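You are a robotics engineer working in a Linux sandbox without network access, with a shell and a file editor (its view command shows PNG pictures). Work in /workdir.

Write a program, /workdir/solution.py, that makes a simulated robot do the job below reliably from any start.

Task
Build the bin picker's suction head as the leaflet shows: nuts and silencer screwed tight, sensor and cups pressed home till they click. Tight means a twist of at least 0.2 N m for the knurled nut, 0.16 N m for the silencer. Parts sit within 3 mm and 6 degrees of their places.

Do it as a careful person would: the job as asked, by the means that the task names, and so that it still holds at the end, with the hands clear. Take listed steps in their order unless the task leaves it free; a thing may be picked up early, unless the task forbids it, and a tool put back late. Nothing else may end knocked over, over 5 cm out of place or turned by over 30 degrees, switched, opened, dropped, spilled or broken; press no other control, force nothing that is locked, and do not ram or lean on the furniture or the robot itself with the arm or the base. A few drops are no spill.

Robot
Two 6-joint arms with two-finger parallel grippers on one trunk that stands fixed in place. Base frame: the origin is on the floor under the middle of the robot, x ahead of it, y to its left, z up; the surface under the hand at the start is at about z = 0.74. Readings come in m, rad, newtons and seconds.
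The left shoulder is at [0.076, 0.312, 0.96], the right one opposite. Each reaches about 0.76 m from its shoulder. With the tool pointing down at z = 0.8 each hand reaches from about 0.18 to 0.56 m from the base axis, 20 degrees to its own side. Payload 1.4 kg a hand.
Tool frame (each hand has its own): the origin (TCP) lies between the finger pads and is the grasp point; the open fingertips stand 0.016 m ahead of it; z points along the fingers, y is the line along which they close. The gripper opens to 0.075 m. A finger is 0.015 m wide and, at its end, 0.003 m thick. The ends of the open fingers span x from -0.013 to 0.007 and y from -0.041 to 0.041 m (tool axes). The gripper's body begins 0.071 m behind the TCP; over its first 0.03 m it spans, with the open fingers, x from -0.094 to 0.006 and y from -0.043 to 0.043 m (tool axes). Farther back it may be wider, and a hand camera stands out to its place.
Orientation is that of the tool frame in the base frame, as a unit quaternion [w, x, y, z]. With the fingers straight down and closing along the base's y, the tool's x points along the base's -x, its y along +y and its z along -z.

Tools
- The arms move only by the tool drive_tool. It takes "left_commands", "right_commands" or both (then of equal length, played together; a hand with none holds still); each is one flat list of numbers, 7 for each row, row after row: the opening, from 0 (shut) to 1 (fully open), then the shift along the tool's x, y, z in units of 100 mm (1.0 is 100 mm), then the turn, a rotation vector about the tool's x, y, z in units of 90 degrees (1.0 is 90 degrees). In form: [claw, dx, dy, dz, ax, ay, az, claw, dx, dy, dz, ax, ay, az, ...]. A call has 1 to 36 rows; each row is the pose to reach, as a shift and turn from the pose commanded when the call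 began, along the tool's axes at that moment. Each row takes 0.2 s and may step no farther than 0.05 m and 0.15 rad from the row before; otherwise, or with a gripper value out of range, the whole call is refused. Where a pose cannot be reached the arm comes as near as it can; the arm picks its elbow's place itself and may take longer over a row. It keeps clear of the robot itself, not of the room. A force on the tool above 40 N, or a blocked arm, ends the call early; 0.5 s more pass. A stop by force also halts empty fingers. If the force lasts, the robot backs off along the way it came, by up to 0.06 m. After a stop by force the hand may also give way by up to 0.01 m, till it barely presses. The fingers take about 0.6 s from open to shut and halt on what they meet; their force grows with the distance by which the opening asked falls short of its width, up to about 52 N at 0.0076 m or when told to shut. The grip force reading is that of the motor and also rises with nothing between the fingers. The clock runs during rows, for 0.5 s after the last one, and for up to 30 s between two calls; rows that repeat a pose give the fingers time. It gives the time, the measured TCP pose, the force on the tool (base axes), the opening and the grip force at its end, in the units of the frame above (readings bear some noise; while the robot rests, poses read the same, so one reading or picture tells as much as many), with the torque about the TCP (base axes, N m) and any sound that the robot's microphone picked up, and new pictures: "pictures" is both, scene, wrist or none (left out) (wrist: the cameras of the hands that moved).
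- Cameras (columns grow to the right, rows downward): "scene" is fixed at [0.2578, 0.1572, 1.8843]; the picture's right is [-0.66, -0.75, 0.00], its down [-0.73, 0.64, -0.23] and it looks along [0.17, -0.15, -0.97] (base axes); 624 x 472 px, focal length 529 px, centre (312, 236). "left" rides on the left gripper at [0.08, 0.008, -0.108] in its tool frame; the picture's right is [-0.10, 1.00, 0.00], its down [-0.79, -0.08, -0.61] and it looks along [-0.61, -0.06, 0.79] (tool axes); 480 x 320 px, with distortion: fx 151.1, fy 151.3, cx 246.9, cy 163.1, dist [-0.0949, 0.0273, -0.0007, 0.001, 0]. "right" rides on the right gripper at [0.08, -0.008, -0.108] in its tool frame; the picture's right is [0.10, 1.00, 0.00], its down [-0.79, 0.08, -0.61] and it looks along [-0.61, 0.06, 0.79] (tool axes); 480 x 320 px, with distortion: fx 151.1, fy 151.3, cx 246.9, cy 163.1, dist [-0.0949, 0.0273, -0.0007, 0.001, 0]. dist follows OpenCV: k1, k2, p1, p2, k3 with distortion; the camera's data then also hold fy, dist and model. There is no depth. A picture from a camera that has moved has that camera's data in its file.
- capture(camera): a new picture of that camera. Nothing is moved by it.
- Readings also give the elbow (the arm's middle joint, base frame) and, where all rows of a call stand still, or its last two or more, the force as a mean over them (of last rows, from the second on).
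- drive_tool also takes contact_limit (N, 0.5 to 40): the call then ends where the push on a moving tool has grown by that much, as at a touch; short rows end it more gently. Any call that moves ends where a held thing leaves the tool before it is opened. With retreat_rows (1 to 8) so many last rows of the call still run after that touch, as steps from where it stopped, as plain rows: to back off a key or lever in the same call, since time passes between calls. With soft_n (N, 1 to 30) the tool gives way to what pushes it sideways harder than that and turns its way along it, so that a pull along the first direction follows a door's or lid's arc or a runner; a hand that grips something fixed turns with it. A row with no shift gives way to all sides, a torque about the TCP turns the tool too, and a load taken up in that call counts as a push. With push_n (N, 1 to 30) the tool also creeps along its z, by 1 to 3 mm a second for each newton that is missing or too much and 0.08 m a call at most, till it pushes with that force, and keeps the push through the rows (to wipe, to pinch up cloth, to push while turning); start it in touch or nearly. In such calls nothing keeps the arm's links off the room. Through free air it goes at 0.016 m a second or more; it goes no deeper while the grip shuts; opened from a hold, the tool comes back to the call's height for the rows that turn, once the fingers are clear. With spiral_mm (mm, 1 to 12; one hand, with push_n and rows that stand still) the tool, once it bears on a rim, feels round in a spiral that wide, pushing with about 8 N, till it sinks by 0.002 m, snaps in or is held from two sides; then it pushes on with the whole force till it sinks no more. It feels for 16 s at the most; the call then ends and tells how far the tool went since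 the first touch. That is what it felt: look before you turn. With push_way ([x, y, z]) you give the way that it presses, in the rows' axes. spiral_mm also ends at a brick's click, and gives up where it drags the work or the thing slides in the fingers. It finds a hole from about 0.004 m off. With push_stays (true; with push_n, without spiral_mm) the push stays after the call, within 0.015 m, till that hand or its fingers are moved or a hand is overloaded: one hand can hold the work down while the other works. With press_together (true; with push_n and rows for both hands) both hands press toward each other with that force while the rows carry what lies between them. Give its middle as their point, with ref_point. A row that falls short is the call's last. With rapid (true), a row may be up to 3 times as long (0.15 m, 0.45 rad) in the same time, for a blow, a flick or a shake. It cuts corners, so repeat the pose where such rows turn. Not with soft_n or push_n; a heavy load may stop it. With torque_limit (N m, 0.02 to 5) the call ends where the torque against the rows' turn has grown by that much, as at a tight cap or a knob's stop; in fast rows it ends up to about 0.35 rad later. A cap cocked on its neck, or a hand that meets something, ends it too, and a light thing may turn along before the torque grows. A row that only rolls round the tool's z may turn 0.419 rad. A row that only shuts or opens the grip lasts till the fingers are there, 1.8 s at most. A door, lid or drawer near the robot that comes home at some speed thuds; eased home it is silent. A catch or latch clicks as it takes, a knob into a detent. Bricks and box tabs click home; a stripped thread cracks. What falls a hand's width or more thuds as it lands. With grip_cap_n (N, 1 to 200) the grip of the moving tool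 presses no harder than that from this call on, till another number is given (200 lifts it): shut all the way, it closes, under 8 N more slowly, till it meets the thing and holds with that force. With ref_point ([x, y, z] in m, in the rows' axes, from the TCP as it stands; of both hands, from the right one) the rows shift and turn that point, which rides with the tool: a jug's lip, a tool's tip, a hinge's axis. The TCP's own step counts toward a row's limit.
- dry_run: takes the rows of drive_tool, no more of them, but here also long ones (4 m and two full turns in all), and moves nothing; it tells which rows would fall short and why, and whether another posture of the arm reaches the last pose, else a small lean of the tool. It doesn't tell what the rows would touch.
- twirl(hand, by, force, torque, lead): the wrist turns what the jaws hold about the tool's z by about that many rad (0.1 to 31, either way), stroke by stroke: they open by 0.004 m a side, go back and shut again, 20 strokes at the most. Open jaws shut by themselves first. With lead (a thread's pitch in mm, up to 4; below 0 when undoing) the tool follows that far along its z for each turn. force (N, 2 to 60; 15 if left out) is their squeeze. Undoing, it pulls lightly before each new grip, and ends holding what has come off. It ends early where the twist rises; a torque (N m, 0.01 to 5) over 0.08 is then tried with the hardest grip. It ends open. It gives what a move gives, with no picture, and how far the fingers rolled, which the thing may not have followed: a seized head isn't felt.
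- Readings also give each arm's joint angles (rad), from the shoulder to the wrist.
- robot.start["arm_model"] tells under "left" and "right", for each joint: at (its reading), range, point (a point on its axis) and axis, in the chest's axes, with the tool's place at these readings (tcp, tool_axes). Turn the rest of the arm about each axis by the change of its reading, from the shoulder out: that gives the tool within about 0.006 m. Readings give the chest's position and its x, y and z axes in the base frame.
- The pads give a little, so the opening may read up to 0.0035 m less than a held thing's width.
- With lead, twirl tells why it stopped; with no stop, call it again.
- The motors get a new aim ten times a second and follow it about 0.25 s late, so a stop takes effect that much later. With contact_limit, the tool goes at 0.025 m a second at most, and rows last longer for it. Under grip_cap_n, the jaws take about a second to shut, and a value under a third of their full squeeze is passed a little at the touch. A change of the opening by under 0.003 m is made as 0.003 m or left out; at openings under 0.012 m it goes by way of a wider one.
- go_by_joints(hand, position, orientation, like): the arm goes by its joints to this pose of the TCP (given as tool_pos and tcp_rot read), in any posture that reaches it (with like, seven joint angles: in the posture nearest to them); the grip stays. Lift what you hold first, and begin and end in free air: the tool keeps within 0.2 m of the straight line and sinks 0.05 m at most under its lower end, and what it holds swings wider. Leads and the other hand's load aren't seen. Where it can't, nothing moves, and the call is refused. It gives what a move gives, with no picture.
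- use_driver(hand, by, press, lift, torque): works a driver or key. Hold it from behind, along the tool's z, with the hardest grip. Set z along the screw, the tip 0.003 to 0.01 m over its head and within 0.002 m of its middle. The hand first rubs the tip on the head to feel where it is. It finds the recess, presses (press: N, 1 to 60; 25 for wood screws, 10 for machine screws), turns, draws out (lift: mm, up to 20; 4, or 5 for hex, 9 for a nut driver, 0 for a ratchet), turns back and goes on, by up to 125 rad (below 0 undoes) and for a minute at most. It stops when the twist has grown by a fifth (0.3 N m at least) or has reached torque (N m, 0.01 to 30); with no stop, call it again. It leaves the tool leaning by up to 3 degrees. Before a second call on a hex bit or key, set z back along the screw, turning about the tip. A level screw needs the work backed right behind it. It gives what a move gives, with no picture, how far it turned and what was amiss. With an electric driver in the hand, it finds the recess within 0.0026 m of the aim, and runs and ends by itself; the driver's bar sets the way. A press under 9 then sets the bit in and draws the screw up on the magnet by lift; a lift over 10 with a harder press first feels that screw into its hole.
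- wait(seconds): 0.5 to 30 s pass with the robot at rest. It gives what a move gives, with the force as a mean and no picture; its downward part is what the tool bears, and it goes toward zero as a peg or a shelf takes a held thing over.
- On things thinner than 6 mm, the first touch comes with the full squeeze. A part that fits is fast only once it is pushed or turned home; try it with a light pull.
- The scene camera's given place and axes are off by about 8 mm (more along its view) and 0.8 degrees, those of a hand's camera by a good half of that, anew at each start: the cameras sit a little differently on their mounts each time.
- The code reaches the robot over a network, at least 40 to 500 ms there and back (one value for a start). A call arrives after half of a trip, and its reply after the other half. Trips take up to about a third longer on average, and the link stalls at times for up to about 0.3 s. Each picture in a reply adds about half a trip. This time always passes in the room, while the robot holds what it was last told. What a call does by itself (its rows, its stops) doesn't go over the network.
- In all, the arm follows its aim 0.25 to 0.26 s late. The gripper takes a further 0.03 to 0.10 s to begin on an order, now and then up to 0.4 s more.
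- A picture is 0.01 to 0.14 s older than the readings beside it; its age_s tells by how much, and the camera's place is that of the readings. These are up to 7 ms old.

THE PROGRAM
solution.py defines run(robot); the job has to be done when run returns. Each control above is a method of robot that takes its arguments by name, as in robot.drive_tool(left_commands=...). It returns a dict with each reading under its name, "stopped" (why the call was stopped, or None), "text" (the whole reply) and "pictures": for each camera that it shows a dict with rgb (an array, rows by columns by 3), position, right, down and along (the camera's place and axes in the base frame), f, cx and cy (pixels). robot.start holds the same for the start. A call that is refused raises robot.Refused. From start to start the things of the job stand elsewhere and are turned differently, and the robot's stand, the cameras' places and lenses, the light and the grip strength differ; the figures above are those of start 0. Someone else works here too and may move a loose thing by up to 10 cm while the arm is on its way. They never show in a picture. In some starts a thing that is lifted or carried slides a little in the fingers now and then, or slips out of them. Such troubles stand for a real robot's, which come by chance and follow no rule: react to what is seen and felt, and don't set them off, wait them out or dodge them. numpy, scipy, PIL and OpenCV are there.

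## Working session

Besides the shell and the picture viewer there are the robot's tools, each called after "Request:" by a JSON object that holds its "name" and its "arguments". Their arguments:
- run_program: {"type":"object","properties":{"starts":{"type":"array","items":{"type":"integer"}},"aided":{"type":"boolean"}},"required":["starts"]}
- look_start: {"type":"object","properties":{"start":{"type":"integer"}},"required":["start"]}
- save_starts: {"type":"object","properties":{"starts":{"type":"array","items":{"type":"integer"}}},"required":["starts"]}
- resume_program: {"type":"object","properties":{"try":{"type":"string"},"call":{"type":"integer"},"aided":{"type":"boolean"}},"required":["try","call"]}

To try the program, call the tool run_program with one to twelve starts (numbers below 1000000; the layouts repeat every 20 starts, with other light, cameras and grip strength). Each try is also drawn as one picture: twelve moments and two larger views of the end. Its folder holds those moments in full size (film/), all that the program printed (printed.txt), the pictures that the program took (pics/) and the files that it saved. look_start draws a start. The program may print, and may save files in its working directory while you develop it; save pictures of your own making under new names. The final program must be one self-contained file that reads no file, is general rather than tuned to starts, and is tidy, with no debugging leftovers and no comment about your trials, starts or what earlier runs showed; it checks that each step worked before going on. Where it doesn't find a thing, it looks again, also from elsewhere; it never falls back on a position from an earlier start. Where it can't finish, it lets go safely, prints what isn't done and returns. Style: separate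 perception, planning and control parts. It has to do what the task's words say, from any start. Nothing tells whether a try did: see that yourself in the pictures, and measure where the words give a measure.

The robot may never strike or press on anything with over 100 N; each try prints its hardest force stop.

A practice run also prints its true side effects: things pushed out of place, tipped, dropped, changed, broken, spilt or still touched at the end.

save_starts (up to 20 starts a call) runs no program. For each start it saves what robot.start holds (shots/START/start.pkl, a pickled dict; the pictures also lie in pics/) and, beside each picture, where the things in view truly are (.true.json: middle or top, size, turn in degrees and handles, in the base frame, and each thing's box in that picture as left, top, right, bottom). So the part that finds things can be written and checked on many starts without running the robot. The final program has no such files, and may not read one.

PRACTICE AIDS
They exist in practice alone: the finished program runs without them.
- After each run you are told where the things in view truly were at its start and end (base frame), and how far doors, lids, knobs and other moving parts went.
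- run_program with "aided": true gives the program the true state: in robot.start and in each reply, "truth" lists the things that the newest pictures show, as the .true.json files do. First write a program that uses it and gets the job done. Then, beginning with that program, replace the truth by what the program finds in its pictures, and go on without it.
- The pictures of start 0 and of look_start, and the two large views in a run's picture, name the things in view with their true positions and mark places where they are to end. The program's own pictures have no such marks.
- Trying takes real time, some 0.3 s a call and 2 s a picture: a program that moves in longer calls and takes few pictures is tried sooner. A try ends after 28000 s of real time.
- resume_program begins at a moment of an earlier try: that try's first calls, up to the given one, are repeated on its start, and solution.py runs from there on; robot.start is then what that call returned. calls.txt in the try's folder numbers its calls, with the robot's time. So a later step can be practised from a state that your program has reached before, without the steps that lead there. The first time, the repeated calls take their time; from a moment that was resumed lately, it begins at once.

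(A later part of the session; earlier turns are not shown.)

```bash
cat /tmp/bash_jobs.1000/7b1e33b6ebe0/stdout
```

```text
78
052_start167 1167 [-1.64, 1.67, 1.68]   
048_start165 1165 [-0.53, 1.58, 1.55]   missing ['nut']
047_start147 1147 [1.65, 1.63, 1.64]   missing ['silencer']
047_start145 1145 [1.62, 1.6, 1.58]   missing ['nut']
032_start103 1103 [1.49, 1.47, 1.46]   missing ['nut']
/032_start85 1085 [1.44, 1.53, 1.51]   missing ['nut']
052_start174 1174 [-1.6, 1.72, 1.68]   
052_start170 1170 [-1.37, 1.4, 1.36]   
041_start125 1125 [1.59, 1.57, 1.53]   missing ['nut']
032_start107 1107 [1.59, 1.61, 1.64]   missing ['silencer']
s/033_start5 1005 [0.49, 1.58, 1.51]   missing ['nut']
```

Request:
{"name": "run_program", "arguments": {"starts": [178,179,180,181,182,183,184,185,186,187,188,189], "aided": true}}

```text
start 178: the program ran to its end; ended at 1264 s after 368 calls; force stops 0; side effects: none; picture: runs/053_start178/film.png
truly, at the start (base frame, m): filter cartridge middle [0.476, -0.18, 0.757], turned -90.0 degrees; filter cartridge middle [0.476, -0.264, 0.757], turned -90.0 degrees; filter cartridge middle [0.476, -0.306, 0.757], turned -90.0 degrees; filter cartridge middle [0.476, -0.39, 0.757], turned -90.0 degrees; ejector nozzle middle [0.476, -0.222, 0.764], turned -90.0 degrees; gasket middle [0.581, -0.305, 0.756], turned -90.0 degrees; cup plate middle [0.581, 0.405, 0.769], turned -90.0 degrees; knurled nut middle [0.483, 0.067, 0.748], turned -110.0 degrees; knurled nut middle [0.428, 0.202, 0.748], turned -63.0 degrees; silencer middle [0.422, -0.085, 0.758], turned -72.0 degrees; proximity sensor middle [0.476, -0.348, 0.766], turned -90.0 degrees; large suction cup middle [0.476, 0.478, 0.763], turned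 -90.0 degrees; small suction cup middle [0.476, 0.416, 0.763], turned -90.0 degrees; small suction cup middle [0.476, 0.292, 0.763], turned -90.0 degrees; large suction cup middle [0.476, 0.354, 0.763], turned -90.0 degrees
truly, at the end (base frame, m): gasket middle [0.566, 0.049, 0.806], turned -90.0 degrees; cup plate middle [0.566, 0.05, 0.823], turned -90.0 degrees; knurled nut middle [0.566, -0.054, 0.832], turned -148.0 degrees; knurled nut middle [0.566, 0.154, 0.832], turned -83.0 degrees; silencer middle [0.566, 0.21, 0.822], turned -32.0 degrees; proximity sensor middle [0.566, -0.11, 0.81], turned -63.0 degrees; large suction cup middle [0.566, 0.11, 0.845], turned -154.0 degrees; small suction cup middle [0.566, 0.07, 0.845], turned -141.0 degrees; small suction cup middle [0.566, 0.03, 0.845], turned -116.0 degrees; large suction cup middle [0.566, -0.01, 0.845], turned -153.0 degrees
[368] The suction head is built.

start 179: the program ran to its end; ended at 1171 s after 382 calls; force stops 0; side effects: none; picture: runs/053_start179/film.png
truly, at the start (base frame, m): filter cartridge middle [0.476, -0.18, 0.757], turned -90.0 degrees; filter cartridge middle [0.476, -0.264, 0.757], turned -90.0 degrees; filter cartridge middle [0.476, -0.306, 0.757], turned -90.0 degrees; filter cartridge middle [0.476, -0.39, 0.757], turned -90.0 degrees; ejector nozzle middle [0.476, -0.222, 0.764], turned -90.0 degrees; gasket middle [0.585, -0.305, 0.756], turned -92.0 degrees; cup plate middle [0.581, 0.405, 0.769], turned -90.0 degrees; knurled nut middle [0.46, 0.082, 0.748], turned -99.0 degrees; knurled nut middle [0.387, 0.125, 0.748], turned -98.0 degrees; silencer middle [0.441, -0.091, 0.758], turned -114.0 degrees; proximity sensor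 middle [0.476, -0.348, 0.766], turned -90.0 degrees; large suction cup middle [0.476, 0.478, 0.763], turned -90.0 degrees; small suction cup middle [0.476, 0.416, 0.763], turned -90.0 degrees; small suction cup middle [0.476, 0.292, 0.763], turned -90.0 degrees; large suction cup middle [0.476, 0.354, 0.763], turned -90.0 degrees
truly, at the end (base frame, m): gasket middle [0.565, 0.049, 0.806], turned -90.0 degrees; cup plate middle [0.566, 0.05, 0.823], turned -90.0 degrees; knurled nut middle [0.566, -0.054, 0.832], turned -143.0 degrees; knurled nut middle [0.566, 0.154, 0.832], turned -108.0 degrees; silencer middle [0.566, 0.21, 0.822], turned -79.0 degrees; proximity sensor middle [0.566, -0.11, 0.81], turned -63.0 degrees; large suction cup middle [0.566, 0.11, 0.845], turned -154.0 degrees; small suction cup middle [0.566, 0.07, 0.845], turned -142.0 degrees; small suction cup middle [0.566, 0.03, 0.845], turned -117.0 degrees; large suction cup middle [0.566, -0.01, 0.845], turned -148.0 degrees
[382] The suction head is built.

start 180: the program ran to its end; ended at 1243 s after 386 calls; force stops 0; side effects: none; picture: runs/053_start180/film.png
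truly, at the start (base frame, m): filter cartridge middle [0.476, -0.18, 0.757], turned -90.0 degrees; filter cartridge middle [0.476, -0.264, 0.757], turned -90.0 degrees; filter cartridge middle [0.476, -0.306, 0.757], turned -90.0 degrees; filter cartridge middle [0.476, -0.39, 0.757], turned -90.0 degrees; ejector nozzle middle [0.476, -0.222, 0.764], turned -90.0 degrees; gasket middle [0.581, -0.305, 0.756], turned -90.0 degrees; cup plate middle [0.581, 0.405, 0.769], turned -90.0 degrees; knurled nut middle [0.474, 0.149, 0.748], turned -90.0 degrees; knurled nut middle [0.425, 0.202, 0.748], turned -63.0 degrees; silencer middle [0.431, -0.02, 0.758], turned -59.0 degrees; proximity sensor middle [0.476, -0.348, 0.766], turned -90.0 degrees; large suction cup middle [0.476, 0.478, 0.763], turned -90.0 degrees; small suction cup middle [0.476, 0.416, 0.763], turned -90.0 degrees; small suction cup middle [0.476, 0.292, 0.763], turned -90.0 degrees; large suction cup middle [0.476, 0.354, 0.763], turned -90.0 degrees
truly, at the end (base frame, m): gasket middle [0.565, 0.049, 0.806], turned -90.0 degrees; cup plate middle [0.566, 0.05, 0.823], turned -90.0 degrees; knurled nut middle [0.566, -0.054, 0.832], turned -136.0 degrees; knurled nut middle [0.566, 0.154, 0.832], turned -86.0 degrees; silencer middle [0.566, 0.21, 0.822], turned -25.0 degrees; proximity sensor middle [0.566, -0.11, 0.81], turned -63.0 degrees; large suction cup middle [0.566, 0.11, 0.845], turned -154.0 degrees; small suction cup middle [0.566, 0.07, 0.845], turned -141.0 degrees; small suction cup middle [0.566, 0.03, 0.845], turned -117.0 degrees; large suction cup middle [0.566, -0.01, 0.845], turned -149.0 degrees
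[386] The suction head is built.

start 181: the program ran to its end; ended at 1106 s after 366 calls; force stops 0; side effects: none; picture: runs/053_start181/film.png
truly, at the start (base frame, m): filter cartridge middle [0.476, -0.18, 0.757], turned -90.0 degrees; filter cartridge middle [0.476, -0.264, 0.757], turned -90.0 degrees; filter cartridge middle [0.476, -0.306, 0.757], turned -90.0 degrees; filter cartridge middle [0.476, -0.39, 0.757], turned -90.0 degrees; ejector nozzle middle [0.476, -0.222, 0.764], turned -90.0 degrees; gasket middle [0.581, -0.305, 0.756], turned -90.0 degrees; cup plate middle [0.581, 0.405, 0.769], turned -90.0 degrees; knurled nut middle [0.405, 0.077, 0.748], turned -57.0 degrees; knurled nut middle [0.473, 0.224, 0.748], turned -53.0 degrees; silencer middle [0.372, -0.047, 0.758], turned -90.0 degrees; proximity sensor middle [0.476, -0.348, 0.766], turned -90.0 degrees; large suction cup middle [0.476, 0.478, 0.763], turned -90.0 degrees; small suction cup middle [0.476, 0.416, 0.763], turned -90.0 degrees; small suction cup middle [0.476, 0.292, 0.763], turned -90.0 degrees; large suction cup middle [0.476, 0.354, 0.763], turned -90.0 degrees
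truly, at the end (base frame, m): gasket middle [0.566, 0.051, 0.806], turned -90.0 degrees; cup plate middle [0.566, 0.05, 0.823], turned -90.0 degrees; knurled nut middle [0.566, -0.054, 0.832], turned -106.0 degrees; knurled nut middle [0.566, 0.154, 0.832], turned -94.0 degrees; silencer middle [0.566, 0.21, 0.822], turned -52.0 degrees; proximity sensor middle [0.566, -0.11, 0.81], turned -63.0 degrees; large suction cup middle [0.565, 0.11, 0.845], turned -153.0 degrees; small suction cup middle [0.566, 0.07, 0.845], turned -140.0 degrees; small suction cup middle [0.566, 0.03, 0.845], turned -117.0 degrees; large suction cup middle [0.566, -0.01, 0.845], turned -148.0 degrees
[366] The suction head is built.

start 182: the program ran to its end; ended at 1282 s after 371 calls; force stops 0; side effects: none; picture: runs/053_start182/film.png
truly, at the start (base frame, m): filter cartridge middle [0.476, -0.18, 0.757], turned -90.0 degrees; filter cartridge middle [0.476, -0.264, 0.757], turned -90.0 degrees; filter cartridge middle [0.476, -0.306, 0.757], turned -90.0 degrees; filter cartridge middle [0.476, -0.39, 0.757], turned -90.0 degrees; ejector nozzle middle [0.476, -0.222, 0.764], turned -90.0 degrees; gasket middle [0.581, -0.305, 0.756], turned -90.0 degrees; cup plate middle [0.581, 0.405, 0.769], turned -90.0 degrees; knurled nut middle [0.438, 0.041, 0.748], turned -125.0 degrees; knurled nut middle [0.501, 0.127, 0.748], turned -125.0 degrees; silencer middle [0.492, -0.056, 0.758], turned -105.0 degrees; proximity sensor middle [0.476, -0.348, 0.766], turned -90.0 degrees; large suction cup middle [0.476, 0.478, 0.763], turned -90.0 degrees; small suction cup middle [0.476, 0.416, 0.763], turned -90.0 degrees; small suction cup middle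 [0.476, 0.292, 0.763], turned -90.0 degrees; large suction cup middle [0.476, 0.354, 0.763], turned -90.0 degrees
truly, at the end (base frame, m): gasket middle [0.565, 0.049, 0.806], turned -90.0 degrees; cup plate middle [0.565, 0.049, 0.823], turned -90.0 degrees; knurled nut middle [0.566, -0.054, 0.832], turned -166.0 degrees; knurled nut middle [0.566, 0.154, 0.832], turned -152.0 degrees; silencer middle [0.566, 0.21, 0.822], turned -76.0 degrees; proximity sensor middle [0.566, -0.11, 0.81], turned -63.0 degrees; large suction cup middle [0.566, 0.109, 0.845], turned -154.0 degrees; small suction cup middle [0.566, 0.069, 0.845], turned -142.0 degrees; small suction cup middle [0.565, 0.029, 0.845], turned -117.0 degrees; large suction cup middle [0.565, -0.011, 0.845], turned -149.0 degrees
[371] The suction head is built.

start 183: the program ran to its end; ended at 1174 s after 371 calls; force stops 0; side effects: none; picture: runs/053_start183/film.png
truly, at the start (base frame, m): filter cartridge middle [0.476, -0.18, 0.757], turned -90.0 degrees; filter cartridge middle [0.476, -0.264, 0.757], turned -90.0 degrees; filter cartridge middle [0.476, -0.306, 0.757], turned -90.0 degrees; filter cartridge middle [0.476, -0.39, 0.757], turned -90.0 degrees; ejector nozzle middle [0.476, -0.222, 0.764], turned -90.0 degrees; gasket middle [0.581, -0.305, 0.756], turned -90.0 degrees; cup plate middle [0.581, 0.405, 0.769], turned -90.0 degrees; knurled nut middle [0.497, 0.025, 0.748], turned -95.0 degrees; knurled nut middle [0.429, 0.217, 0.748], turned -124.0 degrees; silencer middle [0.499, -0.111, 0.758], turned -87.0 degrees; proximity sensor middle [0.476, -0.348, 0.766], turned -90.0 degrees; large suction cup middle [0.476, 0.478, 0.763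], turned -90.0 degrees; small suction cup middle [0.476, 0.416, 0.763], turned -90.0 degrees; small suction cup middle [0.476, 0.292, 0.763], turned -90.0 degrees; large suction cup middle [0.476, 0.354, 0.763], turned -90.0 degrees
truly, at the end (base frame, m): gasket middle [0.565, 0.05, 0.806], turned -90.0 degrees; cup plate middle [0.565, 0.05, 0.823], turned -90.0 degrees; knurled nut middle [0.566, -0.054, 0.832], turned -111.0 degrees; knurled nut middle [0.566, 0.154, 0.832], turned -140.0 degrees; silencer middle [0.566, 0.21, 0.822], turned -53.0 degrees; proximity sensor middle [0.566, -0.11, 0.81], turned -63.0 degrees; large suction cup middle [0.565, 0.11, 0.845], turned -154.0 degrees; small suction cup middle [0.565, 0.07, 0.845], turned -141.0 degrees; small suction cup middle [0.565, 0.03, 0.845], turned -117.0 degrees; large suction cup middle [0.565, -0.01, 0.845], turned -150.0 degrees
[371] The suction head is built.

start 184: the program ran to its end; ended at 1192 s after 408 calls; force stops 4, the hardest at 43 N; side effects: none; picture: runs/053_start184/film.png
truly, at the start (base frame, m): filter cartridge middle [0.476, -0.18, 0.757], turned -90.0 degrees; filter cartridge middle [0.476, -0.264, 0.757], turned -90.0 degrees; filter cartridge middle [0.476, -0.306, 0.757], turned -90.0 degrees; filter cartridge middle [0.476, -0.391, 0.757], turned -93.0 degrees; ejector nozzle middle [0.476, -0.222, 0.764], turned -90.0 degrees; gasket middle [0.581, -0.305, 0.756], turned -90.0 degrees; cup plate middle [0.581, 0.405, 0.769], turned -90.0 degrees; knurled nut middle [0.457, 0.079, 0.748], turned -65.0 degrees; knurled nut middle [0.43, 0.186, 0.748], turned -112.0 degrees; silencer middle [0.503, -0.053, 0.758], turned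 -94.0 degrees; proximity sensor middle [0.476, -0.348, 0.766], turned -90.0 degrees; large suction cup middle [0.476, 0.478, 0.763], turned -90.0 degrees; small suction cup middle [0.476, 0.416, 0.763], turned -90.0 degrees; small suction cup middle [0.476, 0.292, 0.763], turned -90.0 degrees; large suction cup middle [0.476, 0.354, 0.763], turned -90.0 degrees
truly, at the end (base frame, m): gasket middle [0.566, 0.049, 0.806], turned -91.0 degrees; cup plate middle [0.566, 0.05, 0.823], turned -91.0 degrees; knurled nut middle [0.566, -0.054, 0.832], turned -103.0 degrees; knurled nut middle [0.566, 0.154, 0.832], turned -160.0 degrees; silencer middle [0.566, 0.21, 0.822], turned -77.0 degrees; proximity sensor middle [0.566, -0.11, 0.81], turned -63.0 degrees; large suction cup middle [0.566, 0.11, 0.845], turned -154.0 degrees; small suction cup middle [0.566, 0.07, 0.845], turned -140.0 degrees; small suction cup middle [0.566, 0.03, 0.845], turned -118.0 degrees; large suction cup middle [0.565, -0.01, 0.845], turned -151.0 degrees
[76] Trying again, as the nut is not where it was.
[81] Trying again, as the left arm was stopped: stopped in row 2 (left hand): the force on the tool passed its limit at 40 N (the readings are from after the stop); the commanded pose is now the measured one.
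[83] Trying again, as the left arm was stopped: stopped in row 6 (left hand): the force on the tool passed its limit at 43 N (the readings are from after the stop); the commanded pose is now the measured one.
[85] Trying again, as the left arm was stopped: stopped in row 4 (left hand): the force on the tool passed its limit at 43 N (the readings are from after the stop); the commanded pose is now the measured one.
[86] Trying again, as the left arm was stopped: stopped in row 10 (left hand): the force on the tool passed its limit at 40 N (the readings are from after the stop); the commanded pose is now the measured one.
[408] The suction head is built.

start 185: the program ran to its end; ended at 1284 s after 403 calls; force stops 0; side effects: none; picture: runs/053_start185/film.png
truly, at the start (base frame, m): filter cartridge middle [0.476, -0.18, 0.757], turned -90.0 degrees; filter cartridge middle [0.476, -0.264, 0.757], turned -90.0 degrees; filter cartridge middle [0.476, -0.306, 0.757], turned -90.0 degrees; filter cartridge middle [0.476, -0.39, 0.757], turned -90.0 degrees; ejector nozzle middle [0.476, -0.222, 0.764], turned -90.0 degrees; gasket middle [0.581, -0.305, 0.756], turned -90.0 degrees; cup plate middle [0.581, 0.405, 0.769], turned -90.0 degrees; knurled nut middle [0.416, 0.11, 0.748], turned -90.0 degrees; knurled nut middle [0.608, 0.207, 0.748], turned -110.0 degrees; silencer middle [0.61, -0.136, 0.758], turned -76.0 degrees; proximity sensor middle [0.476, -0.348, 0.766], turned -90.0 degrees; large suction cup middle [0.476, 0.478, 0.763], turned -90.0 degrees; small suction cup middle [0.476, 0.416, 0.763], turned -90.0 degrees; small suction cup middle [0.476, 0.292, 0.763], turned -90.0 degrees; large suction cup middle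 [0.476, 0.354, 0.763], turned -90.0 degrees
truly, at the end (base frame, m): gasket middle [0.566, 0.05, 0.806], turned -90.0 degrees; cup plate middle [0.565, 0.051, 0.823], turned -90.0 degrees; knurled nut middle [0.566, -0.054, 0.832], turned -138.0 degrees; knurled nut middle [0.566, 0.154, 0.832], turned -179.0 degrees; silencer middle [0.566, 0.21, 0.822], turned 12.0 degrees; proximity sensor middle [0.566, -0.11, 0.81], turned -63.0 degrees; large suction cup middle [0.565, 0.111, 0.845], turned -154.0 degrees; small suction cup middle [0.565, 0.071, 0.845], turned -141.0 degrees; small suction cup middle [0.565, 0.031, 0.845], turned -117.0 degrees; large suction cup middle [0.565, -0.009, 0.845], turned -149.0 degrees
[403] The suction head is built.

start 186: the program ran to its end; ended at 1153 s after 378 calls; force stops 0; side effects: none; picture: runs/053_start186/film.png
truly, at the start (base frame, m): filter cartridge middle [0.476, -0.18, 0.757], turned -90.0 degrees; filter cartridge middle [0.475, -0.265, 0.757], turned -87.0 degrees; filter cartridge middle [0.476, -0.306, 0.757], turned -90.0 degrees; filter cartridge middle [0.476, -0.39, 0.757], turned -90.0 degrees; ejector nozzle middle [0.476, -0.222, 0.764], turned -90.0 degrees; gasket middle [0.581, -0.305, 0.756], turned -90.0 degrees; cup plate middle [0.581, 0.405, 0.769], turned -90.0 degrees; knurled nut middle [0.451, 0.041, 0.748], turned -56.0 degrees; knurled nut middle [0.5, 0.148, 0.748], turned -81.0 degrees; silencer middle [0.347, 0.009, 0.758], turned -109.0 degrees; proximity sensor middle [0.476, -0.348, 0.766], turned -90.0 degrees; large suction cup middle [0.476, 0.478, 0.763], turned -90.0 degrees; small suction cup middle [0.476, 0.416, 0.763], turned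 -90.0 degrees; small suction cup middle [0.476, 0.292, 0.763], turned -90.0 degrees; large suction cup middle [0.476, 0.354, 0.763], turned -90.0 degrees
truly, at the end (base frame, m): gasket middle [0.565, 0.049, 0.806], turned -90.0 degrees; cup plate middle [0.565, 0.05, 0.823], turned -90.0 degrees; knurled nut middle [0.566, -0.054, 0.832], turned -95.0 degrees; knurled nut middle [0.566, 0.154, 0.832], turned -102.0 degrees; silencer middle [0.566, 0.21, 0.822], turned -70.0 degrees; proximity sensor middle [0.566, -0.11, 0.81], turned -63.0 degrees; large suction cup middle [0.565, 0.11, 0.845], turned -154.0 degrees; small suction cup middle [0.565, 0.07, 0.845], turned -141.0 degrees; small suction cup middle [0.565, 0.03, 0.845], turned -117.0 degrees; large suction cup middle [0.565, -0.01, 0.845], turned -149.0 degrees
[272] Trying again, as the silencer is not where it was.
[378] The suction head is built.

start 187: the program ran to its end; ended at 1249 s after 427 calls; force stops 0; side effects: none; picture: runs/053_start187/film.png
truly, at the start (base frame, m): filter cartridge middle [0.476, -0.18, 0.757], turned -90.0 degrees; filter cartridge middle [0.476, -0.264, 0.757], turned -90.0 degrees; filter cartridge middle [0.476, -0.306, 0.757], turned -90.0 degrees; filter cartridge middle [0.476, -0.39, 0.757], turned -90.0 degrees; ejector nozzle middle [0.476, -0.222, 0.764], turned -90.0 degrees; gasket middle [0.581, -0.305, 0.756], turned -90.0 degrees; cup plate middle [0.581, 0.405, 0.769], turned -90.0 degrees; knurled nut middle [0.461, 0.092, 0.748], turned -106.0 degrees; knurled nut middle [0.526, 0.186, 0.748], turned -82.0 degrees; silencer middle [0.428, -0.113, 0.758], turned -94.0 degrees; proximity sensor middle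 [0.476, -0.348, 0.766], turned -90.0 degrees; large suction cup middle [0.476, 0.478, 0.763], turned -90.0 degrees; small suction cup middle [0.476, 0.416, 0.763], turned -90.0 degrees; small suction cup middle [0.476, 0.292, 0.763], turned -90.0 degrees; large suction cup middle [0.476, 0.354, 0.763], turned -90.0 degrees
truly, at the end (base frame, m): gasket middle [0.565, 0.049, 0.806], turned -90.0 degrees; cup plate middle [0.566, 0.05, 0.823], turned -91.0 degrees; knurled nut middle [0.566, -0.054, 0.832], turned -150.0 degrees; knurled nut middle [0.566, 0.154, 0.832], turned -118.0 degrees; silencer middle [0.566, 0.21, 0.822], turned -56.0 degrees; proximity sensor middle [0.566, -0.11, 0.81], turned -63.0 degrees; large suction cup middle [0.566, 0.11, 0.845], turned -154.0 degrees; small suction cup middle [0.566, 0.07, 0.845], turned -141.0 degrees; small suction cup middle [0.566, 0.03, 0.845], turned -117.0 degrees; large suction cup middle [0.565, -0.01, 0.845], turned -150.0 degrees
[427] The suction head is built.

start 188: the program ran to its end; ended at 1280 s after 381 calls; force stops 0; side effects: none; picture: runs/053_start188/film.png
truly, at the start (base frame, m): filter cartridge middle [0.476, -0.18, 0.757], turned -90.0 degrees; filter cartridge middle [0.476, -0.264, 0.757], turned -90.0 degrees; filter cartridge middle [0.476, -0.306, 0.757], turned -90.0 degrees; filter cartridge middle [0.476, -0.39, 0.757], turned -90.0 degrees; ejector nozzle middle [0.476, -0.222, 0.764], turned -90.0 degrees; gasket middle [0.585, -0.306, 0.756], turned -90.0 degrees; cup plate middle [0.581, 0.405, 0.769], turned -90.0 degrees; knurled nut middle [0.395, 0.089, 0.748], turned -62.0 degrees; knurled nut middle [0.477, 0.096, 0.748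], turned -121.0 degrees; silencer middle [0.419, -0.017, 0.758], turned -109.0 degrees; proximity sensor middle [0.476, -0.348, 0.766], turned -90.0 degrees; large suction cup middle [0.476, 0.478, 0.763], turned -90.0 degrees; small suction cup middle [0.476, 0.416, 0.763], turned -90.0 degrees; small suction cup middle [0.476, 0.292, 0.763], turned -90.0 degrees; large suction cup middle [0.476, 0.354, 0.763], turned -90.0 degrees
truly, at the end (base frame, m): gasket middle [0.565, 0.049, 0.806], turned -90.0 degrees; cup plate middle [0.565, 0.05, 0.823], turned -90.0 degrees; knurled nut middle [0.566, -0.054, 0.832], turned -106.0 degrees; knurled nut middle [0.566, 0.154, 0.832], turned -134.0 degrees; silencer middle [0.566, 0.21, 0.822], turned -78.0 degrees; proximity sensor middle [0.566, -0.11, 0.81], turned -63.0 degrees; large suction cup middle [0.565, 0.11, 0.845], turned -154.0 degrees; small suction cup middle [0.565, 0.07, 0.845], turned -140.0 degrees; small suction cup middle [0.565, 0.03, 0.845], turned -117.0 degrees; large suction cup middle [0.565, -0.01, 0.845], turned -148.0 degrees
[178] Trying again, as the right arm was stopped: stopped in row 7 (right hand): the held thing left the tool; the commanded pose is now the measured one.
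[381] The suction head is built.

start 189: the program ran to its end; ended at 1196 s after 369 calls; force stops 0; side effects: none; picture: runs/053_start189/film.png
truly, at the start (base frame, m): filter cartridge middle [0.476, -0.18, 0.757], turned -90.0 degrees; filter cartridge middle [0.476, -0.264, 0.757], turned -90.0 degrees; filter cartridge middle [0.476, -0.306, 0.757], turned -90.0 degrees; filter cartridge middle [0.476, -0.39, 0.757], turned -90.0 degrees; ejector nozzle middle [0.476, -0.222, 0.764], turned -90.0 degrees; gasket middle [0.581, -0.305, 0.756], turned -90.0 degrees; cup plate middle [0.581, 0.405, 0.769], turned -90.0 degrees; knurled nut middle [0.493, 0.021, 0.748], turned -53.0 degrees; knurled nut middle [0.51, 0.213, 0.748], turned -99.0 degrees; silencer middle [0.383, -0.015, 0.758], turned -112.0 degrees; proximity sensor middle [0.476, -0.348, 0.766], turned -90.0 degrees; large suction cup middle [0.476, 0.478, 0.763], turned -90.0 degrees; small suction cup middle [0.476, 0.416, 0.763], turned -90.0 degrees; small suction cup middle [0.476, 0.292, 0.763], turned -90.0 degrees; large suction cup middle [0.476, 0.354, 0.763], turned -90.0 degrees
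truly, at the end (base frame, m): gasket middle [0.566, 0.05, 0.806], turned -90.0 degrees; cup plate middle [0.566, 0.05, 0.823], turned -90.0 degrees; knurled nut middle [0.566, -0.054, 0.832], turned -78.0 degrees; knurled nut middle [0.566, 0.154, 0.832], turned -126.0 degrees; silencer middle [0.566, 0.21, 0.822], turned -76.0 degrees; proximity sensor middle [0.566, -0.11, 0.81], turned -63.0 degrees; large suction cup middle [0.565, 0.11, 0.845], turned -154.0 degrees; small suction cup middle [0.566, 0.07, 0.845], turned -141.0 degrees; small suction cup middle [0.566, 0.03, 0.845], turned -117.0 degrees; large suction cup middle [0.566, -0.01, 0.845], turned -149.0 degrees
[369] The suction head is built.
```

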